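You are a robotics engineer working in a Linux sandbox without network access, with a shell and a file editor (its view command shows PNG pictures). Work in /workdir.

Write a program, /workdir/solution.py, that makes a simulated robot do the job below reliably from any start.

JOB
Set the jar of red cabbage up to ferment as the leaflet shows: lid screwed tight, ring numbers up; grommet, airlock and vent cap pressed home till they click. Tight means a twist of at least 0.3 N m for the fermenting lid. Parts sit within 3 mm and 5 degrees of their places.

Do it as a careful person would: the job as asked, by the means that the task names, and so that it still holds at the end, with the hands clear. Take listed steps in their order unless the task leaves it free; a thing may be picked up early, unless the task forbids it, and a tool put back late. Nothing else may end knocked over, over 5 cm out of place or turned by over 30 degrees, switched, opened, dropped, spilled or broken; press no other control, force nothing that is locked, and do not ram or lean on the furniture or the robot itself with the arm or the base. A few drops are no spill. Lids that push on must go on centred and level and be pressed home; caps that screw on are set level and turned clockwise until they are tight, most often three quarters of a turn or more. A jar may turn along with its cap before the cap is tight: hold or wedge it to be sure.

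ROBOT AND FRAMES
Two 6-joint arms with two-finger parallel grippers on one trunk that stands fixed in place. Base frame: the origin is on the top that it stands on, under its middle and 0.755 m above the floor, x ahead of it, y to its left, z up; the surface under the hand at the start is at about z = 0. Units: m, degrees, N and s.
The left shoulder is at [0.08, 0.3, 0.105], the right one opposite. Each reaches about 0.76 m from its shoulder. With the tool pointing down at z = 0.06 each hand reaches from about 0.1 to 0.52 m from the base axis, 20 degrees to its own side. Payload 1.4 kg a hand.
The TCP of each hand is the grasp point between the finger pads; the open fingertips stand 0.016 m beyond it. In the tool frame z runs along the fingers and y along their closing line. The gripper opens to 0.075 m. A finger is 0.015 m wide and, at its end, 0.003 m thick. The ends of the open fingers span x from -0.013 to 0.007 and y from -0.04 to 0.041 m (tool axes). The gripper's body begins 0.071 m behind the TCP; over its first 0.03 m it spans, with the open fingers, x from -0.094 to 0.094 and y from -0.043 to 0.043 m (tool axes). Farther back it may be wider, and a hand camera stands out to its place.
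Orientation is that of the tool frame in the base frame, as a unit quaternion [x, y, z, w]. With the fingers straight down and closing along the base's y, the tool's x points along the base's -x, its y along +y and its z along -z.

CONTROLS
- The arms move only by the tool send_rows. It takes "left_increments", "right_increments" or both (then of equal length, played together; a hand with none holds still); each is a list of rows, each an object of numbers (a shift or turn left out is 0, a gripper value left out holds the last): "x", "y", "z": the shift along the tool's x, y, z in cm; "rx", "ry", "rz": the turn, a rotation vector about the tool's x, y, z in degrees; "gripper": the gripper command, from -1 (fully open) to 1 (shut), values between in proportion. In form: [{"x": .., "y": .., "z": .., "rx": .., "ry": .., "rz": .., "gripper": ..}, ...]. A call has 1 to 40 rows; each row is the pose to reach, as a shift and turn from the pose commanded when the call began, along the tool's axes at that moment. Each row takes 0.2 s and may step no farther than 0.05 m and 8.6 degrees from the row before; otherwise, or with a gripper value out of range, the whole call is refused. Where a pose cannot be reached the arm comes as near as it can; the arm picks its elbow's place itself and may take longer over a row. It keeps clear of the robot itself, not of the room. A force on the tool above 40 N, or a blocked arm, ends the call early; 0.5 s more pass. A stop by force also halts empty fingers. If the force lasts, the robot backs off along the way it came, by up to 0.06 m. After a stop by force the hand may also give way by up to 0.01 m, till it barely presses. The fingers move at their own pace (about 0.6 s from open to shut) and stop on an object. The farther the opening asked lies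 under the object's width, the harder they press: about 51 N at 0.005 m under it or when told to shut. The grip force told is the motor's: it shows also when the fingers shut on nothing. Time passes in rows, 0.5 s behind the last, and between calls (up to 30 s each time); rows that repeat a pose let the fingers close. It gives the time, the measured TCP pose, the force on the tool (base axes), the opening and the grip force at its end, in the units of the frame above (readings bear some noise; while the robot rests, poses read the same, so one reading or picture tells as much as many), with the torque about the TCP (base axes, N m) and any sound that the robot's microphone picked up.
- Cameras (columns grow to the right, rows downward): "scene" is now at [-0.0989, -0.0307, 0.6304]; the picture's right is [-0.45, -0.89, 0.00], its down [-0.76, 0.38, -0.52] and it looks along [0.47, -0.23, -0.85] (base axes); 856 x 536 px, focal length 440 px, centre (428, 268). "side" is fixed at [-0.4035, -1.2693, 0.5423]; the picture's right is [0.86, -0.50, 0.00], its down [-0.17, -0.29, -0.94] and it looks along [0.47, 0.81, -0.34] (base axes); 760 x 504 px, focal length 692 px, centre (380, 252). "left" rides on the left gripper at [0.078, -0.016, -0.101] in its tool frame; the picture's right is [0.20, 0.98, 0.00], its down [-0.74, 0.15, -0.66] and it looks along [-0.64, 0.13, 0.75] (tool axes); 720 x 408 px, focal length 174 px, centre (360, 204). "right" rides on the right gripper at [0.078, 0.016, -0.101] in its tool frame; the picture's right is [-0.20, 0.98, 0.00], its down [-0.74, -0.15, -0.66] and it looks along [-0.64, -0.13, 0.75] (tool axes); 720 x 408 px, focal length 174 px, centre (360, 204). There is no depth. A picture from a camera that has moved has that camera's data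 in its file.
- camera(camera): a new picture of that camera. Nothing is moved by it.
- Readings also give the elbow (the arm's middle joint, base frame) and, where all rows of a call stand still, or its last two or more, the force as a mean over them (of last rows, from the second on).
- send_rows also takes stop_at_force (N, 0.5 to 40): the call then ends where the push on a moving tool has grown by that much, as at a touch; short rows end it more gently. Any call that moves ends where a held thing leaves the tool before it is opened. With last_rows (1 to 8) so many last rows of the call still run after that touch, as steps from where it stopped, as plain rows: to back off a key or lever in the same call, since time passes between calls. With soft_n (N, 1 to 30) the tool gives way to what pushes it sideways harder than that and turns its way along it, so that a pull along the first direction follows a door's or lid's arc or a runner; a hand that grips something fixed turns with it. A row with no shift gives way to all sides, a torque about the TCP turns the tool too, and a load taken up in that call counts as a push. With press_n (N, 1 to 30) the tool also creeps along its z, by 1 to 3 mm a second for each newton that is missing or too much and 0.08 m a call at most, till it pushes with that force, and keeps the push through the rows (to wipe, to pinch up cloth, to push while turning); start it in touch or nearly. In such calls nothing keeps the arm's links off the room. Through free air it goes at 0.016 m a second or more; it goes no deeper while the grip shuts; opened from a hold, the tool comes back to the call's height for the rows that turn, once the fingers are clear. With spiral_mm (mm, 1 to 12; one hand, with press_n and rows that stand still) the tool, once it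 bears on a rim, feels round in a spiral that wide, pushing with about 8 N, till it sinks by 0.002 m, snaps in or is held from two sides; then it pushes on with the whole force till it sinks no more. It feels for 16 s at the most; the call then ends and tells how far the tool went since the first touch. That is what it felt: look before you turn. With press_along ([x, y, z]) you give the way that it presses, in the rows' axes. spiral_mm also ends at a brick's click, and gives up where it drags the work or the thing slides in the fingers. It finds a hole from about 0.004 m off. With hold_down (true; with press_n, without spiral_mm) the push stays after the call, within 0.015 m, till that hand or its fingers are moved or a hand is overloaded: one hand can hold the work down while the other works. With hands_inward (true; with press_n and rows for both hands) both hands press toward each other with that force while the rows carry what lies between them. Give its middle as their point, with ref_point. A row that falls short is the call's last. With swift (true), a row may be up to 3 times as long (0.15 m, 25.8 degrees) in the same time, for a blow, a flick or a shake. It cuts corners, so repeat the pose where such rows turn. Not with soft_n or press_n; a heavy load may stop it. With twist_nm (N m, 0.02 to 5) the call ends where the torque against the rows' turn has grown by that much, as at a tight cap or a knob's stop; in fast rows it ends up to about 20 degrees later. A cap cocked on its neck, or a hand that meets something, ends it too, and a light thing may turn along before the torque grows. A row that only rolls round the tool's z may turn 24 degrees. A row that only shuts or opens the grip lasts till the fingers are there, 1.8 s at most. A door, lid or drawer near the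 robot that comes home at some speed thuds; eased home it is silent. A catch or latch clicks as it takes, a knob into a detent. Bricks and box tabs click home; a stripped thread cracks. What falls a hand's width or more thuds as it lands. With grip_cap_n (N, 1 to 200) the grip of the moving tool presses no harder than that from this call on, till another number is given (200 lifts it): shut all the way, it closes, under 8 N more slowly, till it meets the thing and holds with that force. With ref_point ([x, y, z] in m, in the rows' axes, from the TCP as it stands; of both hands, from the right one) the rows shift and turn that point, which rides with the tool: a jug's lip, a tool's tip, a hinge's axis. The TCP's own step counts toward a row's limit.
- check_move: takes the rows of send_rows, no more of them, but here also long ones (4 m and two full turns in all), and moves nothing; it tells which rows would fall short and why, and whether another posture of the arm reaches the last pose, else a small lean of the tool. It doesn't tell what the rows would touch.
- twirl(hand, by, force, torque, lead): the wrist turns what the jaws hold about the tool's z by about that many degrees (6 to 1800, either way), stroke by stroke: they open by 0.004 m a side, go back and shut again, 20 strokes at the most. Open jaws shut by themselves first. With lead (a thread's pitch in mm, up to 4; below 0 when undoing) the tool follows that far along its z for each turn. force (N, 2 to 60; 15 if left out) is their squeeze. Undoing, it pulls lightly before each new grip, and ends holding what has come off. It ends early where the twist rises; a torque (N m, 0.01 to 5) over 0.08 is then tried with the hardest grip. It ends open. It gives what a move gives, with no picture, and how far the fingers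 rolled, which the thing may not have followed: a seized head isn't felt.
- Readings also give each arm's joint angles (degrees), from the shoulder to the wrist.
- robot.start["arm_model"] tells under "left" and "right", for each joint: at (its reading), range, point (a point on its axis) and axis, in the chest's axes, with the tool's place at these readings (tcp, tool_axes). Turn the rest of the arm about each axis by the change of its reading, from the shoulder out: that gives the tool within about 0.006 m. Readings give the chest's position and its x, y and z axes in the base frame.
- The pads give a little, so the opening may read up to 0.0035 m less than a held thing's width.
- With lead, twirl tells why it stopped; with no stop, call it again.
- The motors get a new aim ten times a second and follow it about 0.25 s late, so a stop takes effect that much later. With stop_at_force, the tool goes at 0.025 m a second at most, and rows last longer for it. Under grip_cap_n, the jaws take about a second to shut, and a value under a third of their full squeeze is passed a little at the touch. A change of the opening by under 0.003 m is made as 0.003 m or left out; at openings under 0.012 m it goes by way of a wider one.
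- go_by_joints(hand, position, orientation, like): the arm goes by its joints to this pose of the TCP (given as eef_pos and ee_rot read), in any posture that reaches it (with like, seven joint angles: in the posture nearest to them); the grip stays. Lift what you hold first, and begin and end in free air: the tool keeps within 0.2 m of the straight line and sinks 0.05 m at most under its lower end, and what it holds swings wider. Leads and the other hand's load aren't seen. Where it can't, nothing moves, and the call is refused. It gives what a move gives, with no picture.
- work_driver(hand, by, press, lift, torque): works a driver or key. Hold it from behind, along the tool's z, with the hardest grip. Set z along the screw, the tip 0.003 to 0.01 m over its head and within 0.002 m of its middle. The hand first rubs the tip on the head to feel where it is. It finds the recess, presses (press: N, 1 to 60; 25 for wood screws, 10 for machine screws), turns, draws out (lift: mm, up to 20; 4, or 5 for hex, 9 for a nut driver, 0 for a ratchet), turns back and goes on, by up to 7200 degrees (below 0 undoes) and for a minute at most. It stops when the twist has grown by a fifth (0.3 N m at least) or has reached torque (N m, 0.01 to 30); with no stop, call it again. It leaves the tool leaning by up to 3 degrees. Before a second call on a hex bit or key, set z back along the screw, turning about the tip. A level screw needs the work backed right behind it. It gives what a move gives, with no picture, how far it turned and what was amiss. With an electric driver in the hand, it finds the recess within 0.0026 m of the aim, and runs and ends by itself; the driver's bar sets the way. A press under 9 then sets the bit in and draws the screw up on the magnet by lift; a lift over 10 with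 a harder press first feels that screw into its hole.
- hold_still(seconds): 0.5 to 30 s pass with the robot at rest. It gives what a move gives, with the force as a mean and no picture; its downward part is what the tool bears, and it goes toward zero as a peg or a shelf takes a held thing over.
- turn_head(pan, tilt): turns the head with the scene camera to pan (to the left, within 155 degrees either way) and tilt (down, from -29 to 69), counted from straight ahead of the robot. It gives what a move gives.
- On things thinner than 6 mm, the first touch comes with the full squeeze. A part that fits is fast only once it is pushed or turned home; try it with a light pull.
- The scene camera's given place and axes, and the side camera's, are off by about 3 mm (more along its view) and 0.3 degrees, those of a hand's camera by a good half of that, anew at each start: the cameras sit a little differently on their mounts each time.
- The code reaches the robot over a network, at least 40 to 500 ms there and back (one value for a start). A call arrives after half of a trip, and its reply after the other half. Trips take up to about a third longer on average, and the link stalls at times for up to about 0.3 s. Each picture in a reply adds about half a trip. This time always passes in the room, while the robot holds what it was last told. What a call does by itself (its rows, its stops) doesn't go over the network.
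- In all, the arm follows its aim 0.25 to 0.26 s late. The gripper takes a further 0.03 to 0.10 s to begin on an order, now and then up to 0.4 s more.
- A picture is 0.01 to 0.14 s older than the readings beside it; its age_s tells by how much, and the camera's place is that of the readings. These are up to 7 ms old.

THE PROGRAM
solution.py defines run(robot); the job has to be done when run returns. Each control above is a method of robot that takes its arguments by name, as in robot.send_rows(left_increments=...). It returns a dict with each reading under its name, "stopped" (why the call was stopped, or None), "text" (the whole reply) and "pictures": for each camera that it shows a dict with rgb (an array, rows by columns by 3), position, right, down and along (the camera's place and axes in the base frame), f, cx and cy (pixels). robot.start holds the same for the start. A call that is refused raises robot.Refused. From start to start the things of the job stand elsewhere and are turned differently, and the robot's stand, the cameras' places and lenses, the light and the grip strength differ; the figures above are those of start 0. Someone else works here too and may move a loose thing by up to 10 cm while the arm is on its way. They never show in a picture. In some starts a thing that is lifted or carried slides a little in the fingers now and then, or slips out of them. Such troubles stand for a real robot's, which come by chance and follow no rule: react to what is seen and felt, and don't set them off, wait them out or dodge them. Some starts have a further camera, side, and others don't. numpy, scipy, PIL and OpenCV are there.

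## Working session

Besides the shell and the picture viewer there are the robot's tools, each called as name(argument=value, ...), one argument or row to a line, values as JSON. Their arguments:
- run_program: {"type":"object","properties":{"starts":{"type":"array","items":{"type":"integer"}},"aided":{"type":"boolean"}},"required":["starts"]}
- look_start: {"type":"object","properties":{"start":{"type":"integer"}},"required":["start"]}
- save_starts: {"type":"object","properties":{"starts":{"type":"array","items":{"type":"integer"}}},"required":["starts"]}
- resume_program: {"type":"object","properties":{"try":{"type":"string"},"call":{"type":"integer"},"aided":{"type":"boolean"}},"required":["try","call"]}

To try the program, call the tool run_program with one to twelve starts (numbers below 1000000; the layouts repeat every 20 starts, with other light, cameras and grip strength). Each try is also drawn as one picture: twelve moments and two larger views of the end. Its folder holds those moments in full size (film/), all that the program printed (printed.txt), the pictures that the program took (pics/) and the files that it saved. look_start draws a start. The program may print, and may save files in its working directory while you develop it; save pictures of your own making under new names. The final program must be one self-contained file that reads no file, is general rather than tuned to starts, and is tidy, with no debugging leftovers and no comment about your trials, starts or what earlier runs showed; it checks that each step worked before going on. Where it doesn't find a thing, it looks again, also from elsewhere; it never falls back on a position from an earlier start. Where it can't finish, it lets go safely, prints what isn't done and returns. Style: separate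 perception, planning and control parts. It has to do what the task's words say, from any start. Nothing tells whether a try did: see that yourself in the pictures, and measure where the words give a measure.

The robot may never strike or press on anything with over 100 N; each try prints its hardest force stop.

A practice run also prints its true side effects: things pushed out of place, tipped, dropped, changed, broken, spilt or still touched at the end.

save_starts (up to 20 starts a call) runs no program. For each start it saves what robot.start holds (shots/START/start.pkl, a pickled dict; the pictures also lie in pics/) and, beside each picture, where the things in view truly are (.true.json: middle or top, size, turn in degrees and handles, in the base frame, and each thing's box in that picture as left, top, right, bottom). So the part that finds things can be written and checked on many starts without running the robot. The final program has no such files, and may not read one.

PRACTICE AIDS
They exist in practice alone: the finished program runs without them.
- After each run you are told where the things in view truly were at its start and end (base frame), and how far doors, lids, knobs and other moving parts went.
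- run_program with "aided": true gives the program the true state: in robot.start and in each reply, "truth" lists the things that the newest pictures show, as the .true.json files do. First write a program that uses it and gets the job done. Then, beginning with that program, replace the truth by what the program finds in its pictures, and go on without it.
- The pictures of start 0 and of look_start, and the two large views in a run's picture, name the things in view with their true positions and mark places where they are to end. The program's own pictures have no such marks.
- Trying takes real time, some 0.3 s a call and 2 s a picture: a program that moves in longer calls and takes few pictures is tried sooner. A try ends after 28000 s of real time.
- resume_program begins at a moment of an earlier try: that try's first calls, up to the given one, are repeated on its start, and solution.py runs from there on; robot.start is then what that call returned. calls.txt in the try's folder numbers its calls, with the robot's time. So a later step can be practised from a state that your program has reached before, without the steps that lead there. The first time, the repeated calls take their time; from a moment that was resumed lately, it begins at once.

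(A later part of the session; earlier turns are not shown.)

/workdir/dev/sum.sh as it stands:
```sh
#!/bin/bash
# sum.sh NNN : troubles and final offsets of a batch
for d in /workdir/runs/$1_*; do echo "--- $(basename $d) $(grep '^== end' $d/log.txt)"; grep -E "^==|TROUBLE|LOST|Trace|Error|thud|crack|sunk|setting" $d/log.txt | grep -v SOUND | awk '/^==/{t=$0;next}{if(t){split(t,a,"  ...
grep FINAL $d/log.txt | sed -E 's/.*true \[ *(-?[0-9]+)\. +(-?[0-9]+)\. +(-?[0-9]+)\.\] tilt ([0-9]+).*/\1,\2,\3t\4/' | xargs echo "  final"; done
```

run_program(
  starts=[64,74,76,77,46,69,78,79,88,90,92,95],
  aided=true,
)

```text
start 64: the program ran to its end; ended at 1038 s after 465 calls; force stops 0; side effects: none; picture: runs/027_start64/film.png
truly, at the start (base frame, m): press plate middle [0.249, 0.131, 0.033], turned -105.0 degrees; stoneware weight middle [0.449, 0.099, 0.022], turned 23.0 degrees; day counter ring middle [0.309, -0.301, 0.012], turned 92.0 degrees; airlock float middle [0.401, -0.055, 0.026], turned 75.0 degrees; fermenting lid middle [0.256, 0.261, 0.037], turned -11.0 degrees; grommet middle [0.209, -0.225, 0.021], turned 174.0 degrees; airlock middle [0.415, 0.006, 0.028], turned 134.0 degrees; vent cap middle [0.354, -0.194, 0.018], turned 120.0 degrees; salt shaker middle [0.566, -0.511, 0.06], turned -123.0 degrees; jar of red cabbage middle [0.3, 0.03, 0.075], turned -90.0 degrees; serving turntable middle [0.645, -0.435, 0.022], turned to -0.0 degrees (shut 0.0, open 360.0); fermenting board middle [0.3, 0.03, 0.019], turned -90.0 degrees; candlestick middle [0.677, 0.407, 0.07], turned -111.0 degrees; dinner candle middle [0.677, 0.408, 0.238], turned 74.0 degrees; leaflet middle [0.665, 0.1, 0.133], turned -90.0 degrees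; pepper shaker middle [0.609, -0.539, 0.06], turned -123.0 degrees
truly, at the end (base frame, m): press plate middle [0.302, 0.029, 0.113], turned -109.0 degrees; stoneware weight middle [0.302, 0.029, 0.111], turned -14.0 degrees; day counter ring middle [0.3, 0.03, 0.164], turned -127.0 degrees; airlock float middle [0.3, 0.031, 0.212], turned 86.0 degrees; fermenting lid middle [0.3, 0.03, 0.146], turned -141.0 degrees; grommet middle [0.3, 0.03, 0.171], turned -158.0 degrees; airlock middle [0.3, 0.03, 0.203], turned 39.0 degrees; vent cap middle [0.3, 0.03, 0.239], turned 151.0 degrees; salt shaker middle [0.566, -0.511, 0.06], turned -123.0 degrees; pepper shaker middle [0.609, -0.539, 0.06], turned -123.0 degrees; jar of red cabbage middle [0.3, 0.03, 0.075], turned -95.0 degrees; dinner candle middle [0.677, 0.408, 0.238], turned 74.0 degrees; serving turntable middle [0.645, -0.435, 0.022], turned to -0.0 degrees (shut 0.0, open 360.0); fermenting board middle [0.3, 0.03, 0.019], turned -90.0 degrees
truly, parts that move: serving turntable turns from 0 (shut) to 360 (open) degrees: -0 at the start, -0 to -0 on the way, -0 at the end

start 74: the program ran to its end; ended at 856 s after 493 calls; force stops 0; side effects: none; picture: runs/027_start74/film.png
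truly, at the start (base frame, m): press plate middle [0.245, 0.265, 0.033], turned -90.0 degrees; stoneware weight middle [0.351, 0.36, 0.028], turned 96.0 degrees; day counter ring middle [0.403, 0.112, 0.017], turned 91.0 degrees; airlock float middle [0.307, -0.026, 0.026], turned -169.0 degrees; fermenting lid middle [0.212, 0.367, 0.037], turned 11.0 degrees; grommet middle [0.325, -0.075, 0.021], turned -123.0 degrees; airlock middle [0.262, -0.151, 0.028], turned -4.0 degrees; vent cap middle [0.182, -0.094, 0.018], turned 52.0 degrees; jar of red cabbage middle [0.3, 0.13, 0.075], turned -90.0 degrees; fermenting board middle [0.3, 0.13, 0.019], turned -90.0 degrees; leaflet middle [0.665, 0.2, 0.133], turned -90.0 degrees; serving turntable middle [0.668, -0.46, 0.022], turned to -0.0 degrees (shut 0.0, open 360.0); candlestick middle [0.677, 0.504, 0.07], turned -86.0 degrees; dinner candle middle [0.677, 0.506, 0.238], turned 98.0 degrees; salt shaker middle [0.649, -0.568, 0.06], turned -87.0 degrees; pepper shaker middle [0.7, -0.565, 0.06], turned -87.0 degrees
truly, at the end (base frame, m): press plate middle [0.301, 0.129, 0.113], turned -80.0 degrees; stoneware weight middle [0.301, 0.129, 0.111], turned 47.0 degrees; day counter ring middle [0.3, 0.13, 0.164], turned 70.0 degrees; airlock float middle [0.301, 0.129, 0.212], turned -179.0 degrees; fermenting lid middle [0.3, 0.13, 0.146], turned -122.0 degrees; grommet middle [0.3, 0.13, 0.171], turned -107.0 degrees; airlock middle [0.3, 0.13, 0.203], turned 106.0 degrees; vent cap middle [0.3, 0.13, 0.239], turned 77.0 degrees; jar of red cabbage middle [0.3, 0.13, 0.075], turned -93.0 degrees; fermenting board middle [0.3, 0.13, 0.019], turned -90.0 degrees; dinner candle middle [0.677, 0.506,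 0.238], turned 98.0 degrees
truly, parts that move: serving turntable turns from 0 (shut) to 360 (open) degrees: -0 at the start, -0 to -0 on the way, -0 at the end

start 76: the program ran to its end; ended at 947 s after 477 calls; force stops 0; side effects: none; picture: runs/027_start76/film.png
truly, at the start (base frame, m): press plate middle [0.285, -0.083, 0.033], turned 24.0 degrees; stoneware weight middle [0.4, 0.153, 0.028], turned -164.0 degrees; day counter ring middle [0.411, -0.143, 0.017], turned -176.0 degrees; airlock float middle [0.161, -0.218, 0.01], turned -55.0 degrees; fermenting lid middle [0.28, 0.314, 0.037], turned -140.0 degrees; grommet middle [0.44, -0.012, 0.009], turned -77.0 degrees; airlock middle [0.376, -0.264, 0.028], turned -48.0 degrees; vent cap middle [0.303, -0.18, 0.018], turned 179.0 degrees; serving turntable middle [0.568, -0.433, 0.022], turned to -0.0 degrees (shut 0.0, open 360.0); jar of red cabbage middle [0.3, 0.03, 0.075], turned -90.0 degrees; salt shaker middle [0.558, -0.542, 0.06], turned -82.0 degrees; fermenting board middle [0.3, 0.03, 0.019], turned -90.0 degrees; candlestick middle [0.65, 0.455, 0.07], turned -105.0 degrees; dinner candle middle [0.65, 0.457, 0.238], turned 79.0 degrees; pepper shaker middle [0.609, -0.535, 0.06], turned -82.0 degrees; leaflet middle [0.665, 0.1, 0.133], turned -90.0 degrees
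truly, at the end (base frame, m): press plate middle [0.3, 0.03, 0.113], turned 3.0 degrees; stoneware weight middle [0.301, 0.03, 0.111], turned 168.0 degrees; day counter ring middle [0.3, 0.03, 0.164], turned -136.0 degrees; airlock float middle [0.301, 0.029, 0.212], turned 120.0 degrees; fermenting lid middle [0.3, 0.03, 0.146], turned 41.0 degrees; grommet middle [0.3, 0.03, 0.171], turned -53.0 degrees; airlock middle [0.3, 0.03, 0.203], turned -109.0 degrees; vent cap middle [0.3, 0.03, 0.239], turned 174.0 degrees; serving turntable middle [0.568, -0.433, 0.022], turned to -0.0 degrees (shut 0.0, open 360.0); salt shaker middle [0.558, -0.542, 0.06], turned -82.0 degrees; dinner candle middle [0.65, 0.457, 0.238], turned 79.0 degrees; pepper shaker middle [0.609, -0.535, 0.06], turned -82.0 degrees; jar of red cabbage middle [0.3, 0.03, 0.075], turned -94.0 degrees; fermenting board middle [0.3, 0.03, 0.019], turned -90.0 degrees; dinner candle middle [0.638, 0.586, 0.238], turned 91.0 degrees; candlestick middle [0.65, 0.455, 0.07], turned -105.0 degrees
truly, parts that move: serving turntable turns from 0 (shut) to 360 (open) degrees: -0 at the start, -0 to -0 on the way, -0 at the end

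start 77: the program ran to its end; ended at 783 s after 488 calls; force stops 0; side effects: none; picture: runs/027_start77/film.png
truly, at the start (base frame, m): press plate middle [0.194, 0.181, 0.033], turned 12.0 degrees; stoneware weight middle [0.427, 0.179, 0.026], turned 158.0 degrees; day counter ring middle [0.275, -0.18, 0.017], turned 48.0 degrees; airlock float middle [0.363, -0.118, 0.026], turned 180.0 degrees; fermenting lid middle [0.306, 0.284, 0.037], turned 113.0 degrees; grommet middle [0.254, -0.31, 0.021], turned -100.0 degrees; airlock middle [0.443, -0.11, 0.02], turned -79.0 degrees; vent cap middle [0.181, -0.137, 0.018], turned 113.0 degrees; candlestick middle [0.658, 0.373, 0.07], turned -80.0 degrees; dinner candle middle [0.657, 0.374, 0.238], turned 104.0 degrees; jar of red cabbage middle [0.3, -0.02, 0.075], turned -90.0 degrees; fermenting board middle [0.3, -0.02, 0.019], turned -90.0 degrees; leaflet middle [0.665, 0.05, 0.133], turned -90.0 degrees; candlestick middle [0.656, 0.533, 0.07], turned -93.0 degrees; dinner candle middle [0.656, 0.534, 0.238], turned 92.0 degrees; serving turntable middle [0.671, -0.519, 0.022], turned to -0.0 degrees (shut 0.0, open 360.0)
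truly, at the end (base frame, m): press plate middle [0.3, -0.021, 0.113], turned -21.0 degrees; stoneware weight middle [0.299, -0.022, 0.111], turned 108.0 degrees; day counter ring middle [0.301, -0.02, 0.164], turned 67.0 degrees; airlock float middle [0.301, -0.019, 0.212], turned 159.0 degrees; fermenting lid middle [0.3, -0.02, 0.146], turned -75.0 degrees; grommet middle [0.3, -0.02, 0.171], turned -9.0 degrees; airlock middle [0.3, -0.02, 0.203], turned -71.0 degrees; vent cap middle [0.3, -0.02, 0.239], turned 60.0 degrees; dinner candle middle [0.657, 0.374, 0.238], turned 104.0 degrees; dinner candle middle [0.656, 0.534, 0.238], turned 92.0 degrees; jar of red cabbage middle [0.3, -0.02, 0.075], turned -95.0 degrees; candlestick middle [0.658, 0.373, 0.07], turned -80.0 degrees; fermenting board middle [0.3, -0.02, 0.019], turned -90.0 degrees
truly, parts that move: serving turntable turns from 0 (shut) to 360 (open) degrees: -0 at the start, -0 to -0 on the way, -0 at the end

start 46: the program ran to its end; ended at 756 s after 430 calls; force stops 0; side effects: none; picture: runs/027_start46/film.png
truly, at the start (base frame, m): press plate middle [0.133, 0.166, 0.033], turned 6.0 degrees; stoneware weight middle [0.39, 0.106, 0.023], turned 62.0 degrees; day counter ring middle [0.159, -0.265, 0.017], turned -23.0 degrees; airlock float middle [0.225, -0.231, 0.026], turned 130.0 degrees; fermenting lid middle [0.263, 0.305, 0.034], turned 54.0 degrees; grommet middle [0.384, -0.107, 0.011], turned 106.0 degrees; airlock middle [0.253, -0.124, 0.028], turned 120.0 degrees; vent cap middle [0.323, -0.283, 0.018], turned -134.0 degrees; candlestick middle [0.617, 0.379, 0.07], turned -106.0 degrees; dinner candle middle [0.617, 0.38,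 0.238], turned 78.0 degrees; jar of red cabbage middle [0.25, -0.02, 0.075], turned -90.0 degrees; leaflet middle [0.615, 0.05, 0.133], turned -90.0 degrees; fermenting board middle [0.25, -0.02, 0.019], turned -90.0 degrees; dinner candle middle [0.629, 0.52, 0.238], turned 81.0 degrees; candlestick middle [0.629, 0.519, 0.07], turned -103.0 degrees; serving turntable middle [0.585, -0.609, 0.022], turned to -0.0 degrees (shut 0.0, open 360.0)
truly, at the end (base frame, m): press plate middle [0.251, -0.019, 0.113], turned -56.0 degrees; stoneware weight middle [0.251, -0.02, 0.111], turned -1.0 degrees; day counter ring middle [0.251, -0.02, 0.165], turned -108.0 degrees; airlock float middle [0.251, -0.02, 0.212], turned 122.0 degrees; fermenting lid middle [0.25, -0.02, 0.146], turned -180.0 degrees; grommet middle [0.25, -0.02, 0.171], turned 107.0 degrees; airlock middle [0.25, -0.02, 0.203], turned -119.0 degrees; vent cap middle [0.25, -0.02, 0.239], turned -94.0 degrees; dinner candle middle [0.617, 0.38, 0.238], turned 78.0 degrees; dinner candle middle [0.629, 0.52, 0.238], turned 81.0 degrees; candlestick middle [0.617, 0.379, 0.07], turned -106.0 degrees; jar of red cabbage middle [0.25, -0.02, 0.075], turned -92.0 degrees; candlestick middle [0.629, 0.519, 0.07], turned -103.0 degrees; serving turntable middle [0.585, -0.609, 0.022], turned to -0.0 degrees (shut 0.0, open 360.0); fermenting board middle [0.25, -0.02, 0.019], turned -90.0 degrees
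truly, parts that move: serving turntable turns from 0 (shut) to 360 (open) degrees: -0 at the start, -0 to -0 on the way, -0 at the end

start 69: the program ran to its end; ended at 684 s after 406 calls; force stops 0; side effects: none; picture: runs/027_start69/film.png
truly, at the start (base frame, m): press plate middle [0.203, 0.06, 0.033], turned 171.0 degrees; stoneware weight middle [0.445, 0.172, 0.022], turned 83.0 degrees; day counter ring middle [0.246, -0.184, 0.017], turned -170.0 degrees; airlock float middle [0.23, -0.282, 0.026], turned -123.0 degrees; fermenting lid middle [0.281, 0.192, 0.037], turned 143.0 degrees; grommet middle [0.211, -0.076, 0.021], turned -19.0 degrees; airlock middle [0.096, -0.05, 0.016], turned 134.0 degrees; vent cap middle [0.389, -0.085, 0.018], turned -31.0 degrees; candlestick middle [0.63, 0.388, 0.07], turned -96.0 degrees; dinner candle middle [0.63, 0.389, 0.238], turned 88.0 degrees; jar of red cabbage middle [0.3, -0.02, 0.075], turned -90.0 degrees; fermenting board middle [0.3, -0.02, 0.019], turned -90.0 degrees; leaflet middle [0.665, 0.05, 0.133], turned -90.0 degrees; serving turntable middle [0.625, -0.556, 0.022], turned to -0.0 degrees (shut 0.0, open 360.0); candlestick middle [0.682, 0.529, 0.07], turned -88.0 degrees; dinner candle middle [0.682, 0.531, 0.238], turned 96.0 degrees
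truly, at the end (base frame, m): press plate middle [0.301, -0.022, 0.113], turned 153.0 degrees; stoneware weight middle [0.302, -0.022, 0.111], turned 16.0 degrees; day counter ring middle [0.3, -0.02, 0.164], turned -180.0 degrees; airlock float middle [0.3, -0.019, 0.212], turned -97.0 degrees; fermenting lid middle [0.3, -0.02, 0.146], turned -11.0 degrees; grommet middle [0.3, -0.02, 0.171], turned -22.0 degrees; airlock middle [0.3, -0.02, 0.203], turned -146.0 degrees; vent cap middle [0.3, -0.02, 0.24], turned -84.0 degrees; dinner candle middle [0.63, 0.389, 0.238], turned 88.0 degrees; candlestick middle [0.63, 0.388, 0.07], turned -96.0 degrees; jar of red cabbage middle [0.3, -0.02, 0.075], turned -95.0 degrees; serving turntable middle [0.625, -0.556, 0.022], turned to -0.0 degrees (shut 0.0, open 360.0); fermenting board middle [0.3, -0.02, 0.019], turned -90.0 degrees; dinner candle middle [0.682, 0.531, 0.238], turned 96.0 degrees
truly, parts that move: serving turntable turns from 0 (shut) to 360 (open) degrees: -0 at the start, -0 to -0 on the way, -0 at the end

start 78: the program ran to its end; ended at 761 s after 476 calls; force stops 0; side effects: none; picture: runs/027_start78/film.png
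truly, at the start (base frame, m): press plate middle [0.31, -0.122, 0.033], turned -71.0 degrees; stoneware weight middle [0.413, 0.109, 0.028], turned -107.0 degrees; day counter ring middle [0.21, -0.064, 0.017], turned 6.0 degrees; airlock float middle [0.208, 0.027, 0.026], turned -161.0 degrees; fermenting lid middle [0.234, 0.324, 0.037], turned 35.0 degrees; grommet middle [0.196, -0.165, 0.021], turned -115.0 degrees; airlock middle [0.409, -0.263, 0.028], turned -79.0 degrees; vent cap middle [0.424, -0.161, 0.016], turned -171.0 degrees; candlestick middle [0.641, 0.401, 0.07], turned -62.0 degrees; dinner candle middle [0.64, 0.402, 0.238], turned 123.0 degrees; jar of red cabbage middle [0.3, 0.03, 0.075], turned -90.0 degrees; fermenting board middle [0.3, 0.03, 0.019], turned -90.0 degrees; leaflet middle [0.665, 0.1, 0.133], turned -90.0 degrees; serving turntable middle [0.67, -0.513, 0.022], turned to -0.0 degrees (shut 0.0, open 360.0); salt shaker middle [0.646, -0.621, 0.06], turned -89.0 degrees; candlestick middle [0.689, 0.573, 0.07], turned -85.0 degrees
truly, at the end (base frame, m): press plate middle [0.301, 0.029, 0.113], turned -52.0 degrees; stoneware weight middle [0.3, 0.029, 0.111], turned -132.0 degrees; day counter ring middle [0.299, 0.03, 0.164], turned 2.0 degrees; airlock float middle [0.3, 0.03, 0.212], turned -141.0 degrees; fermenting lid middle [0.3, 0.03, 0.146], turned 158.0 degrees; grommet middle [0.3, 0.03, 0.171], turned -117.0 degrees; airlock middle [0.3, 0.03, 0.203], turned -145.0 degrees; vent cap middle [0.3, 0.03, 0.239], turned -132.0 degrees; dinner candle middle [0.64, 0.402, 0.238], turned 123.0 degrees; jar of red cabbage middle [0.3, 0.03, 0.075], turned -95.0 degrees; candlestick middle [0.641, 0.401,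 0.07], turned -62.0 degrees; fermenting board middle [0.3, 0.03, 0.019], turned -90.0 degrees
truly, parts that move: serving turntable turns from 0 (shut) to 360 (open) degrees: -0 at the start, -0 to -0 on the way, -0 at the end

start 79: the program ran to its end; ended at 820 s after 461 calls; force stops 0; side effects: none; picture: runs/027_start79/film.png
truly, at the start (base frame, m): press plate middle [0.138, 0.196, 0.033], turned -178.0 degrees; stoneware weight middle [0.269, 0.087, 0.028], turned -64.0 degrees; day counter ring middle [0.351, -0.123, 0.017], turned 90.0 degrees; airlock float middle [0.383, -0.058, 0.014], turned 93.0 degrees; fermenting lid middle [0.25, 0.225, 0.037], turned -90.0 degrees; grommet middle [0.159, -0.256, 0.021], turned 77.0 degrees; airlock middle [0.343, -0.304, 0.028], turned -14.0 degrees; vent cap middle [0.224, -0.343, 0.013], turned -175.0 degrees; candlestick middle [0.631, 0.366, 0.07], turned -107.0 degrees; jar of red cabbage middle [0.25, -0.02, 0.075], turned -90.0 degrees; leaflet middle [0.615, 0.05, 0.133], turned -90.0 degrees; serving turntable middle [0.591, -0.541, 0.022], turned to -0.0 degrees (shut 0.0, open 360.0); fermenting board middle [0.25, -0.02, 0.019], turned -90.0 degrees; candlestick middle [0.655, 0.513, 0.07], turned -88.0 degrees; dinner candle middle [0.654, 0.515, 0.238], turned 96.0 degrees; salt shaker middle [0.569, -0.649, 0.06], turned -89.0 degrees
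truly, at the end (base frame, m): press plate middle [0.25, -0.02, 0.113], turned 97.0 degrees; stoneware weight middle [0.249, -0.021, 0.111], turned -34.0 degrees; day counter ring middle [0.25, -0.02, 0.164], turned 102.0 degrees; airlock float middle [0.251, -0.018, 0.212], turned 71.0 degrees; fermenting lid middle [0.25, -0.02, 0.146], turned 141.0 degrees; grommet middle [0.25, -0.02, 0.171], turned 120.0 degrees; airlock middle [0.25, -0.02, 0.203], turned 165.0 degrees; vent cap middle [0.25, -0.02, 0.239], turned -30.0 degrees; dinner candle middle [0.631, 0.367, 0.238], turned 78.0 degrees; serving turntable middle [0.591, -0.541, 0.022], turned to -0.0 degrees (shut 0.0, open 360.0); jar of red cabbage middle [0.25, -0.02, 0.075], turned -95.0 degrees; dinner candle middle [0.654, 0.515, 0.238], turned 96.0 degrees; salt shaker middle [0.569, -0.649, 0.06], turned -89.0 degrees; candlestick middle [0.631, 0.366, 0.07], turned -107.0 degrees; fermenting board middle [0.25, -0.02, 0.019], turned -90.0 degrees
truly, parts that move: serving turntable turns from 0 (shut) to 360 (open) degrees: -0 at the start, -0 to -0 on the way, -0 at the end

start 88: the program ran to its end; ended at 900 s after 438 calls; force stops 0; side effects: none; picture: runs/027_start88/film.png
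truly, at the start (base frame, m): press plate middle [0.172, 0.162, 0.031], turned -137.0 degrees; stoneware weight middle [0.436, 0.004, 0.024], turned 69.0 degrees; day counter ring middle [0.304, -0.181, 0.017], turned 87.0 degrees; airlock float middle [0.236, -0.297, 0.026], turned -118.0 degrees; fermenting lid middle [0.295, 0.222, 0.037], turned -167.0 degrees; grommet middle [0.38, -0.135, 0.021], turned -121.0 degrees; airlock middle [0.254, 0.03, 0.028], turned 161.0 degrees; vent cap middle [0.381, -0.368, 0.018], turned 59.0 degrees; jar of red cabbage middle [0.3, -0.07, 0.075], turned -90.0 degrees; fermenting board middle [0.3, -0.07, 0.019], turned -90.0 degrees; candlestick middle [0.691, 0.287, 0.07], turned -75.0 degrees; dinner candle middle [0.69, 0.288, 0.238], turned 110.0 degrees; candlestick middle [0.663, 0.463, 0.07], turned -95.0 degrees; dinner candle middle [0.663, 0.464, 0.238], turned 90.0 degrees; leaflet middle [0.665, 0.0, 0.133], turned -90.0 degrees; serving turntable middle [0.662, -0.591, 0.022], turned to -0.0 degrees (shut 0.0, open 360.0)
truly, at the end (base frame, m): press plate middle [0.299, -0.07, 0.113], turned 125.0 degrees; stoneware weight middle [0.299, -0.07, 0.111], turned 41.0 degrees; day counter ring middle [0.3, -0.07, 0.164], turned 124.0 degrees; airlock float middle [0.301, -0.07, 0.212], turned -89.0 degrees; fermenting lid middle [0.3, -0.07, 0.146], turned 26.0 degrees; grommet middle [0.3, -0.07, 0.171], turned 152.0 degrees; airlock middle [0.3, -0.07, 0.203], turned -85.0 degrees; vent cap middle [0.3, -0.07, 0.239], turned 136.0 degrees; jar of red cabbage middle [0.3, -0.07, 0.075], turned -93.0 degrees; fermenting board middle [0.3, -0.07, 0.019], turned -90.0 degrees; dinner candle middle [0.663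, 0.464, 0.238], turned 90.0 degrees; candlestick middle [0.663, 0.463, 0.07], turned -95.0 degrees
truly, parts that move: serving turntable turns from 0 (shut) to 360 (open) degrees: -0 at the start, -0 to -0 on the way, -0 at the end

start 90: the program ran to its end; ended at 770 s after 440 calls; force stops 0; side effects: none; picture: runs/027_start90/film.png
truly, at the start (base frame, m): press plate middle [0.215, 0.167, 0.033], turned 46.0 degrees; stoneware weight middle [0.428, 0.217, 0.026], turned -177.0 degrees; day counter ring middle [0.414, -0.074, 0.017], turned 103.0 degrees; airlock float middle [0.358, -0.249, 0.026], turned 73.0 degrees; fermenting lid middle [0.257, 0.359, 0.033], turned 33.0 degrees; grommet middle [0.367, -0.193, 0.021], turned 6.0 degrees; airlock middle [0.203, 0.011, 0.028], turned -158.0 degrees; vent cap middle [0.258, -0.227, 0.018], turned 131.0 degrees; jar of red cabbage middle [0.3, 0.03, 0.075], turned -90.0 degrees; fermenting board middle [0.3, 0.03, 0.019], turned -90.0 degrees; serving turntable middle [0.642, -0.452, 0.022], turned to -0.0 degrees (shut 0.0, open 360.0); leaflet middle [0.665, 0.1, 0.133], turned -90.0 degrees; candlestick middle [0.674, 0.447, 0.07], turned -92.0 degrees; dinner candle middle [0.673, 0.449, 0.238], turned 93.0 degrees; salt shaker middle [0.635, -0.562, 0.06], turned -80.0 degrees; pepper shaker middle [0.686, -0.553, 0.06], turned -80.0 degrees
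truly, at the end (base frame, m): press plate middle [0.301, 0.03, 0.113], turned -3.0 degrees; stoneware weight middle [0.3, 0.03, 0.111], turned 130.0 degrees; day counter ring middle [0.301, 0.03, 0.164], turned 135.0 degrees; airlock float middle [0.302, 0.03, 0.212], turned 106.0 degrees; fermenting lid middle [0.3, 0.03, 0.146], turned 158.0 degrees; grommet middle [0.3, 0.03, 0.171], turned 52.0 degrees; airlock middle [0.3, 0.03, 0.203], turned 139.0 degrees; vent cap middle [0.3, 0.03, 0.239], turned 147.0 degrees; jar of red cabbage middle [0.3, 0.03, 0.075], turned -93.0 degrees; fermenting board middle [0.3, 0.03, 0.019], turned -90.0 degrees; dinner candle middle [0.673, 0.449, 0.238], turned 93.0 degrees; serving turntable middle [0.642, -0.452, 0.022], turned to -0.0 degrees (shut 0.0, open 360.0); salt shaker middle [0.635, -0.562, 0.06], turned -80.0 degrees
truly, parts that move: serving turntable turns from 0 (shut) to 360 (open) degrees: -0 at the start, -0 to -0 on the way, -0 at the end

start 92: the program ran to its end; ended at 923 s after 431 calls; force stops 0; side effects: none; picture: runs/027_start92/film.png
truly, at the start (base frame, m): press plate middle [0.197, 0.197, 0.033], turned 156.0 degrees; stoneware weight middle [0.418, 0.204, 0.028], turned 61.0 degrees; day counter ring middle [0.213, -0.152, 0.017], turned -95.0 degrees; airlock float middle [0.155, -0.031, 0.01], turned -73.0 degrees; fermenting lid middle [0.253, 0.336, 0.037], turned 95.0 degrees; grommet middle [0.164, 0.077, 0.009], turned 10.0 degrees; airlock middle [0.394, -0.089, 0.028], turned -17.0 degrees; vent cap middle [0.37, -0.172, 0.018], turned 103.0 degrees; jar of red cabbage middle [0.3, 0.13, 0.075], turned -90.0 degrees; fermenting board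 middle [0.3, 0.13, 0.019], turned -90.0 degrees; serving turntable middle [0.632, -0.371, 0.022], turned to -0.0 degrees (shut 0.0, open 360.0); salt shaker middle [0.593, -0.474, 0.06], turned -98.0 degrees; leaflet middle [0.665, 0.2, 0.133], turned -90.0 degrees; pepper shaker middle [0.644, -0.48, 0.06], turned -98.0 degrees; candlestick middle [0.648, 0.489, 0.07], turned -83.0 degrees; dinner candle middle [0.648, 0.49, 0.238], turned 102.0 degrees
truly, at the end (base frame, m): press plate middle [0.301, 0.128, 0.113], turned 163.0 degrees; stoneware weight middle [0.301, 0.127, 0.111], turned 52.0 degrees; day counter ring middle [0.3, 0.131, 0.165], turned -67.0 degrees; airlock float middle [0.301, 0.13, 0.212], turned 131.0 degrees; fermenting lid middle [0.3, 0.13, 0.146], turned -65.0 degrees; grommet middle [0.3, 0.13, 0.171], turned 0.0 degrees; airlock middle [0.3, 0.13, 0.203], turned -81.0 degrees; vent cap middle [0.37, -0.172, 0.018], turned 103.0 degrees; jar of red cabbage middle [0.3, 0.13, 0.075], turned -94.0 degrees; fermenting board middle [0.3, 0.13, 0.019], turned -90.0 degrees; salt shaker middle [0.593, -0.474, 0.06], turned -98.0 degrees; dinner candle middle [0.648, 0.49, 0.238], turned 102.0 degrees; serving turntable middle [0.632, -0.371, 0.022], turned to -0.0 degrees (shut 0.0, open 360.0); pepper shaker middle [0.644, -0.48, 0.06], turned -98.0 degrees; candlestick middle [0.648, 0.489, 0.07], turned -83.0 degrees
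truly, parts that move: serving turntable turns from 0 (shut) to 360 (open) degrees: -0 at the start, -0 to -0 on the way, -0 at the end
Not done: airlock float, vent cap (the airlock float is nowhere to be seen)

start 95: the program ran to its end; ended at 690 s after 429 calls; force stops 0; side effects: none; picture: runs/027_start95/film.png
truly, at the start (base frame, m): press plate middle [0.182, 0.165, 0.033], turned -31.0 degrees; stoneware weight middle [0.388, 0.041, 0.028], turned 89.0 degrees; day counter ring middle [0.402, -0.117, 0.017], turned -9.0 degrees; airlock float middle [0.359, -0.294, 0.026], turned 113.0 degrees; fermenting lid middle [0.308, 0.234, 0.037], turned -66.0 degrees; grommet middle [0.365, -0.244, 0.021], turned -7.0 degrees; airlock middle [0.257, -0.219, 0.028], turned 175.0 degrees; vent cap middle [0.265, -0.404, 0.006], turned 62.0 degrees; jar of red cabbage middle [0.3, -0.07, 0.075], turned -90.0 degrees; candlestick middle [0.642, 0.295, 0.07], turned -63.0 degrees; dinner candle middle [0.641, 0.296, 0.238], turned 121.0 degrees; fermenting board middle [0.3, -0.07, 0.019], turned -90.0 degrees; candlestick middle [0.645, 0.461, 0.07], turned -93.0 degrees; dinner candle middle [0.645, 0.462, 0.238], turned 91.0 degrees; serving turntable middle [0.638, -0.537, 0.022], turned to -0.0 degrees (shut 0.0, open 360.0); leaflet middle [0.665, 0.0, 0.133], turned -90.0 degrees
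truly, at the end (base frame, m): press plate middle [0.3, -0.07, 0.113], turned -60.0 degrees; stoneware weight middle [0.3, -0.07, 0.111], turned 67.0 degrees; day counter ring middle [0.3, -0.07, 0.165], turned -43.0 degrees; airlock float middle [0.299, -0.068, 0.212], turned 160.0 degrees; fermenting lid middle [0.3, -0.07, 0.146], turned 127.0 degrees; grommet middle [0.3, -0.07, 0.171], turned 4.0 degrees; airlock middle [0.3, -0.07, 0.203], turned -148.0 degrees; vent cap middle [0.3, -0.07, 0.239], turned 179.0 degrees; jar of red cabbage middle [0.3, -0.07, 0.075], turned -93.0 degrees; dinner candle middle [0.645, 0.462, 0.238], turned 91.0 degrees; fermenting board middle [0.3, -0.07, 0.019], turned -90.0 degrees; dinner candle middle [0.641, 0.296, 0.238], turned 121.0 degrees; candlestick middle [0.645, 0.461, 0.07], turned -93.0 degrees; candlestick middle [0.642, 0.295, 0.07], turned -63.0 degrees; serving turntable middle [0.638, -0.537, 0.022], turned to -0.0 degrees (shut 0.0, open 360.0)
truly, parts that move: serving turntable turns from 0 (shut) to 360 (open) degrees: -0 at the start, -0 to -0 on the way, -0 at the end
```

```bash
cd /workdir; dev/sum.sh 027; tail -8 dev/dropped1.txt
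```

```text
--- 027_start46 == end t=756 cpu 99 calls 430
 [== day counter ring t=315 resume at 189 cpu 47]
  setting down at [-60. 140.  17.] [0. 0. 1.] cost 6.9346906868014395
 [== airlock float t=598 resume at 340 cpu 80]
    sunk float 0.085 [ 0.4  -0.8   0.75]
  final 1,1,113t0 1,0,111t0 0,0,146t0 1,0,165t0 0,0,171t0 0,0,203t0 1,0,212t0 0,0,239t0
--- 027_start64 == end t=1037 cpu 145 calls 465
 [== airlock t=638 resume at 296 cpu 80]
  setting down at [ -70. -130.   27.] [-0.87  0.5   0.  ] cost 5.301974681301533
 [== airlock float t=838 resume at 366 cpu 127]
    sunk float 0.054 [ 0.4 -0.   0. ]
  final 2,-1,113t0 2,-1,111t0 0,0,146t0 0,0,164t0 0,0,171t0 0,0,203t0 0,1,212t0 0,0,239t0
--- 027_start69 == end t=684 cpu 93 calls 406
 [== airlock float t=520 resume at 318 cpu 69]
    sunk float 0.099 [-0.   0.8  0. ]
  final 1,-2,113t0 2,-2,111t0 0,0,146t0 0,0,164t0 0,0,171t0 0,0,203t0 0,1,212t0 0,0,240t0
--- 027_start74 == end t=856 cpu 108 calls 493
 [== stoneware weight t=104 resume at 54 cpu 27]
TROUBLE the stoneware weight is not in its place true [  2.   0. 111.] tilt 0 
 [== day counter ring t=387 resume at 235 cpu 54]
  setting down at [ -70. -130.   17.] [0. 0. 1.] cost 6.424862406596633
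 [== airlock float t=681 resume at 392 cpu 89]
    sunk float 0.080 [ 0.8  -0.4   0.75]
  final 1,-1,113t0 1,-1,111t0 0,0,146t0 0,0,164t0 0,0,171t0 0,0,203t0 1,-1,212t0 0,0,239t0
--- 027_start76 == end t=947 cpu 113 calls 477
 [== airlock float t=612 resume at 329 cpu 71]
TROUBLE the fingers do not get round the airlock float true [-139. -248.   10.] tilt 90 
  setting down at [ 40.  200.   21.8] [1. 0. 0.] cost 5.582793271058684
    sunk float 0.086 [-0.  -2.4  0. ]
  final 0,0,113t0 1,0,111t0 0,0,146t0 0,0,164t0 0,0,171t0 0,0,203t0 1,-1,212t0 0,0,239t0
--- 027_start77 == end t=782 cpu 114 calls 488
 [== stoneware weight t=114 resume at 61 cpu 37]
TROUBLE the stoneware weight is not in its place true [  3.   0. 111.] tilt 0 
 [== airlock t=496 resume at 318 cpu 78]
TROUBLE stopped in row 5 (right hand): the arm was blocked true [ -1.  -1. 208.] tilt 1 
 [== airlock float t=606 resume at 381 cpu 92]
    sunk float 0.067 [0.4 0.8 0. ]
 [== vent cap t=657 resume at 418 cpu 100]
TROUBLE the fingers do not get round the vent cap true [-119. -117.   18.] tilt 0 
  final 0,-1,113t0 -1,-2,111t0 0,0,146t0 1,0,164t0 0,0,171t0 0,0,203t0 1,1,212t0 0,0,239t0
--- 027_start78 == end t=761 cpu 108 calls 476
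 [== stoneware weight t=106 resume at 57 cpu 33]
TROUBLE the stoneware weight is not in its place true [  2.   0. 111.] tilt 0 
 [== airlock float t=618 resume at 387 cpu 89]
    sunk float 0.052 [ 0.4 -0.   0. ]
  final 1,-1,113t0 0,-1,111t0 0,0,146t0 -1,0,164t0 0,0,171t0 0,0,203t0 0,0,212t0 0,0,239t0
--- 027_start79 == end t=819 cpu 113 calls 461
 [== grommet t=405 resume at 251 cpu 56]
  setting down at [ 60.  140.   20.5] [-0. -0.  1.] cost 4.652148366669876
 [== airlock float t=655 resume at 368 cpu 94]
    sunk float 0.064 [0.4 1.6 0. ]
  final 0,0,113t0 -1,-1,111t0 0,0,146t0 0,0,164t0 0,0,171t0 0,0,203t0 1,2,212t0 0,0,239t0
--- 027_start88 == end t=899 cpu 120 calls 438
 [== airlock float t=700 resume at 344 cpu 96]
    sunk float 0.080 [-0.    0.4   0.75]
  final -1,0,113t0 -1,0,111t0 0,0,146t0 0,0,164t0 0,0,171t0 0,0,203t0 1,0,212t0 0,0,239t0
--- 027_start90 == end t=770 cpu 117 calls 440
 [== airlock t=469 resume at 285 cpu 62]
  setting down at [-60. 140.  27.] [0.87 0.5  0.  ] cost 3.4472296593700182
 [== airlock float t=620 resume at 352 cpu 98]
    sunk float 0.057 [ 0.8 -0.   0. ]
  final 1,0,113t0 0,0,111t0 0,0,146t0 1,0,164t0 0,0,171t0 0,0,203t0 2,0,212t0 0,0,239t0
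--- 027_start92 == end t=916 cpu 119 calls 431
 [== airlock float t=675 resume at 333 cpu 92]
TROUBLE the airlock float is not seen in the hand true [  1.   0. 238.] tilt 2 
TROUBLE the airlock float is nowhere to be seen true [  1.   0. 212.] tilt 0 
  final 1,-2,113t0 1,-3,111t0 0,0,146t0 0,1,165t0 0,0,171t0 0,0,203t0 1,0,212t0 70,-302,18t0
--- 027_start95 == end t=689 cpu 96 calls 429
 [== airlock float t=528 resume at 326 cpu 77]
    sunk float 0.084 [-0.4  1.6  0. ]
  final 0,0,113t0 0,0,111t0 0,0,146t0 0,0,165t0 0,0,171t0 0,0,203t0 -1,2,212t0 0,0,239t0
shift1   38 L18 cap      [ 78. -75.  31.] t90: r  96 c10.8 o18 -> [-60. 140.] t90 l  44 c4.9 o18 4s
shift1   44 L4  float    [150. -62.  14.] t180: r-132 c19.2 o18 -> [ -70. -130.] t90 r  85 c4.4 o18 5s
shift2   45 L5  cap      [  44. -191.   18.] t180: r 144 c51.2 o18 -> [-40. 200.] t90 r 108 c7.6 o18 -> [-40. 200.] t90 l  44 c5.1 o18 10s
fail   48 L8  lid      [-36. 223.  40.] t135: l 156 c60.7 o18 -> [ 10. 190.] t141 l 156 c60.5 o18 -> [ 10. 190.] t141 l 156 c60.5 o18 -> [ 10. 190.] t141 l 156 c60.5 o18 -> [ 10. 190.] t141 320s
fail   49 L9  ring     [ -51. -111.   38.] t90: r 132 c47.6 o18 -> [-40. 200.] t90 r 120 c46.9 o18 -> [  10. -190.] t90 r 120 c46.9 o18 -> [  10. -190.] t90 r 120 c46.9 o18 -> [  10. -190.] t90 120s
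shift1   53 L13 cap      [  23. -134.   31.] t90: r 108 c8.4 o18 -> [-40. 200.] t90 l  44 c5.1 o18 7s
fail   54 L14 plate    [-133.   79.   18.] t126: l-132 c62.2 o18 -> [-10. 150.] t126 l-108 c59.2 o18 -> [ -70. -130.] t126 r 108 c58.8 o18 -> [ -70. -130.] t126 r 108 c58.3 o18 -> [ -70. -130.] t126 75s
fail   55 L15 weight   [106.   8.  28.] t180: l 144 c50.6 o9 w66 -> [-60. 140.] t90 l  96 c48.3 o18 -> [-40. 200.] t90 l  96 c48.0 o18 -> [-40. 200.] t90 l  96 c48.0 o18 -> [-40. 200.] t90 180s
```

```bash
cd /workdir && pkill -f t46.py; for s in 92 69 77 74 64; do echo "--- $s"; dev/sec.sh 027_start$s "stoneware" 2>/dev/null | grep -E "measure|inspect|ended|jar s|TROUBLE|poised" | tail -14 | cut -c1-200; done; cat dev/sec.sh
```

```text
--- 92
       jar s0.67 sh1.4 cam [ 0.1  0.8 -0.5]
  measure c94 pics [36, 37] weight q0.57 (m0.39 s0.68 sh1.5) at [ -0.9  -0.7 113.2] tilt 1.3 | true [ -1.  -1. 113.] tilt 1 moved [-0.2  -0.45 -0.02  0.03  0.25]
       jar s0.70 sh1.5 cam [ 0.   0.5 -0.5]
  poised [ 0.1   0.23  0.07 -0.34  0.16]
  measure c98 pics [38, 39] weight q0.57 (m0.39 s0.70 sh1.5) at [ -0.4  -0.9 111.9] tilt 1.8 | true [ -1.  -1. 112.] tilt 1 moved [ 0.11  0.97  0.28 -1.68 -0.15]
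       jar s0.70 sh1.5 cam [ 0.2  0.3 -0.6]
  measure c101 pics [40, 41] weight q0.58 (m0.43 s0.67 sh1.6) at [  0.9   0.4 112.5] tilt 0.3 | true [  0.   0. 113.] tilt 1 moved [ 0.56  1.89 -0.37 -1.7  -0.35]
       jar s0.71 sh1.5 cam [ 0.1 -0.1 -0.6]
  poised [ 0.28 -0.11  0.22  0.07 -0.02]
  measure c107 pics [42, 43] weight q0.58 (m0.40 s0.69 sh1.5) at [ -0.3  -0.5 112. ] tilt 0.2 | true [  0.  -1. 112.] tilt 1 moved [-0.45  1.14  0.45 -1.49  0.22]
       jar s0.70 sh1.5 cam [-0.1  0.  -0.5]
  inspect c112 pics [44, 45] weight q0.63 (m0.52 s0.71 sh1.8) at [ -0.4  -0.8 111.6] tilt 0.9 | true [  0.  -1. 111.] tilt 0
       jar s0.77 sh1.9 cam [-0.1  0.1 -0.1]
  ended [-0.35 -0.81  0.46] tilt 0.9 fast True
--- 69
       jar s0.74 sh1.4 plate s0.68 sh1.6[ -0.2  -0.4 114.4] cam [-0.1 -0.  -0.4]
  measure c81 pics [32, 33] weight q0.76 (m0.61 s0.86 sh1.5) at [ -4.4  -4.2 153.4] tilt 10.2 | true [ -4.  -4. 154.] tilt 10 moved [-0.17  0.42  0.21  0.09  0.24]
       jar s0.78 sh1.2 plate s0.59 sh1.2[ -0.6  -0.4 115.1] cam [-0.   0.3  0. ]
  poised [-0.81 -0.2   0.46  0.35 -0.57]
  measure c88 pics [34, 35] weight q0.70 (m0.42 s0.88 sh1.6) at [ -3.1   0.4 139. ] tilt 2.6 | true [ -3.   1. 139.] tilt 3 moved [ 0.39 -0.59  0.43  0.18 -0.35]
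       jar s0.75 sh1.6 cam [ 0.   0.4 -0.2]
  measure c91 pics [36, 37] weight q0.63 (m0.36 s0.81 sh1.5) at [  0.1  -0.7 114.8] tilt 0.2 | true [  0.  -1. 115.] tilt 0 moved [-0.6  -0.01 -0.05 -0.51  0.02]
       jar s0.72 sh1.5 cam [-0.2  0.4  0.1]
  poised [ 0.16  0.21  0.07 -0.04 -0.06]
  measure c95 pics [38, 39] weight q0.61 (m0.35 s0.78 sh1.5) at [  0.7  -0.7 111.5] tilt 0.7 | true [  0.  -1. 111.] tilt 0 moved [-0.28  1.91  0.51  0.22  0.36]
       jar s0.72 sh1.5 cam [-0.7  0.8  0.3]
  inspect c100 pics [40, 41] weight q0.75 (m0.56 s0.87 sh1.8) at [  0.4  -0.7 111.2] tilt 0.6 | true [  1.  -1. 111.] tilt 0
       jar s0.80 sh1.9 cam [0.3 0.6 0.3]
  ended [ 0.45 -0.67  0.12] tilt 0.6 fast True
--- 77
  inspect c106 pics [40, 41] weight q0.67 (m0.47 s0.80 sh1.9) at [  3.3   0.3 111.6] tilt 0.5 | true [  3.   0. 111.] tilt 0
       jar s0.85 sh1.9 cam [-0.1  0.4  0.6]
  ended [3.33 0.26 0.47] tilt 0.5 fast True
TROUBLE the stoneware weight is not in its place true [  3.   0. 111.] tilt 0 
  measure c123 pics [45, 46] weight q0.62 (m0.31 s0.82 sh1.5) at [  3.1   0.5 111.7] tilt 0.1 | true [  3.   0. 111.] tilt 0 moved [ 0.16 -0.82 -0.12 -0.64 -0.46]
       jar s0.80 sh1.5 cam [ 0.3 -0.7 -0.1]
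  measure c126 pics [47, 48] weight q0.56 (m0.24 s0.77 sh1.5) at [  0.3  -0.1 115.3] tilt 0.3 | true [  0.   0. 115.] tilt 0 moved [ 0.58 -0.73 -0.63 -0.94 -0.01]
       jar s0.83 sh1.6 cam [ 0.1 -0.2 -0.3]
  poised [-0.03  0.   -0.52  0.08  0.06]
  measure c133 pics [49, 50] weight q0.57 (m0.23 s0.79 sh1.5) at [ -0.6  -0.4 111.5] tilt 0.5 | true [ -1.  -1. 111.] tilt 0 moved [-0.41  0.    0.26 -0.9  -0.45]
       jar s0.80 sh1.5 cam [ 0.6 -0.7 -0.3]
  inspect c138 pics [51, 52] weight q0.67 (m0.40 s0.85 sh1.8) at [ -0.6  -0.7 111.3] tilt 0.6 | true [ -1.  -1. 111.] tilt 0
       jar s0.85 sh1.9 cam [ 0.3 -0.4 -0.1]
  ended [-0.61 -0.7   0.18] tilt 0.6 fast True
--- 74
  inspect c121 pics [52, 53] weight q0.68 (m0.49 s0.82 sh1.8) at [  1.8  -0.1 111.1] tilt 0.9 | true [  2.   0. 111.] tilt 0
       jar s0.82 sh1.9 cam [-0.3  0.2  0.4]
  ended [ 1.83 -0.09  0.04] tilt 0.9 fast True
TROUBLE the stoneware weight is not in its place true [  2.   0. 111.] tilt 0 
  measure c138 pics [57, 58] weight q0.60 (m0.38 s0.75 sh1.5) at [  2.6   1.8 111.9] tilt 0.3 | true [  3.   1. 112.] tilt 0 moved [ 0.1   0.75 -1.12 -0.86  0.32]
       jar s0.75 sh1.5 cam [-0.  -0.4 -0.3]
  measure c141 pics [59, 60] weight q0.61 (m0.31 s0.81 sh1.5) at [  1.4   0.3 114.4] tilt 0.7 | true [  1.   0. 115.] tilt 1 moved [ 0.32  1.26 -0.44 -0.23 -0.08]
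       jar s0.77 sh1.6 cam [-0.1 -0.1 -0.2]
  poised [ 0.31 -0.48 -0.19 -0.06 -0.05]
  measure c148 pics [61, 62] weight q0.62 (m0.35 s0.80 sh1.5) at [ -0.2  -0.1 111.3] tilt 0.7 | true [ -1.   0. 111.] tilt 0 moved [-0.08  0.05  0.12  0.25 -0.25]
       jar s0.77 sh1.5 cam [ 0.2  0.4 -0.2]
  inspect c153 pics [63, 64] weight q0.68 (m0.47 s0.82 sh1.8) at [ -0.6  -0.3 111.1] tilt 0.5 | true [ -1.   0. 111.] tilt 0
       jar s0.81 sh1.9 cam [ 0.4  0.2 -0.1]
  ended [-0.62 -0.29  0.04] tilt 0.5 fast True
--- 64
       jar s0.77 sh1.6 cam [-0.8  0.9  0.5]
  measure c83 pics [36, 37] weight q0.57 (m0.37 s0.71 sh1.5) at [ -2.1  -2.  113.5] tilt 1.2 | true [ -2.  -2. 113.] tilt 1 moved [ 0.47  0.26 -0.07 -0.82 -0.19]
       jar s0.77 sh1.5 cam [-0.4  0.8  0.2]
  poised [ 0.22  0.63 -0.12 -0.01  0.05]
  measure c90 pics [38, 39] weight q0.57 (m0.41 s0.68 sh1.5) at [  1.2  -0.6 112.2] tilt 1.0 | true [  2.   0. 112.] tilt 1 moved [ 0.28  1.01  0.13  0.01 -0.23]
       jar s0.77 sh1.5 cam [-0.4  0.9 -0. ]
  measure c93 pics [40, 41] weight q0.63 (m0.41 s0.78 sh1.6) at [ -1.2  -1.5 113.1] tilt 0.2 | true [ -1.  -1. 113.] tilt 1 moved [ 0.05  0.09 -0.31  0.06 -0.06]
       jar s0.77 sh1.5 cam [-0.1  0.6  0.1]
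  poised [-0.68  0.23 -0.13 -0.1   0.25]
  measure c100 pics [42, 43] weight q0.62 (m0.43 s0.74 sh1.6) at [ -0.   -0.7 112.2] tilt 0.3 | true [  0.  -1. 112.] tilt 1 moved [ 0.04  0.23  0.36  0.03 -0.08]
       jar s0.76 sh1.5 cam [-0.4  0.3 -0. ]
  inspect c105 pics [44, 45] weight q0.73 (m0.59 s0.83 sh1.7) at [  0.3  -0.7 111.4] tilt 0.7 | true [  0.  -1. 111.] tilt 0
       jar s0.82 sh1.9 cam [-0.2  0.1  0.2]
  ended [ 0.25 -0.67  0.32] tilt 0.7 fast True
#!/bin/bash
# sec.sh run pattern : prints one step's section of the log
awk -v p="$2" '/^== /{on=($0 ~ p)} on' /workdir/runs/$1/log.txt | cut -c1-${3:-170}
```

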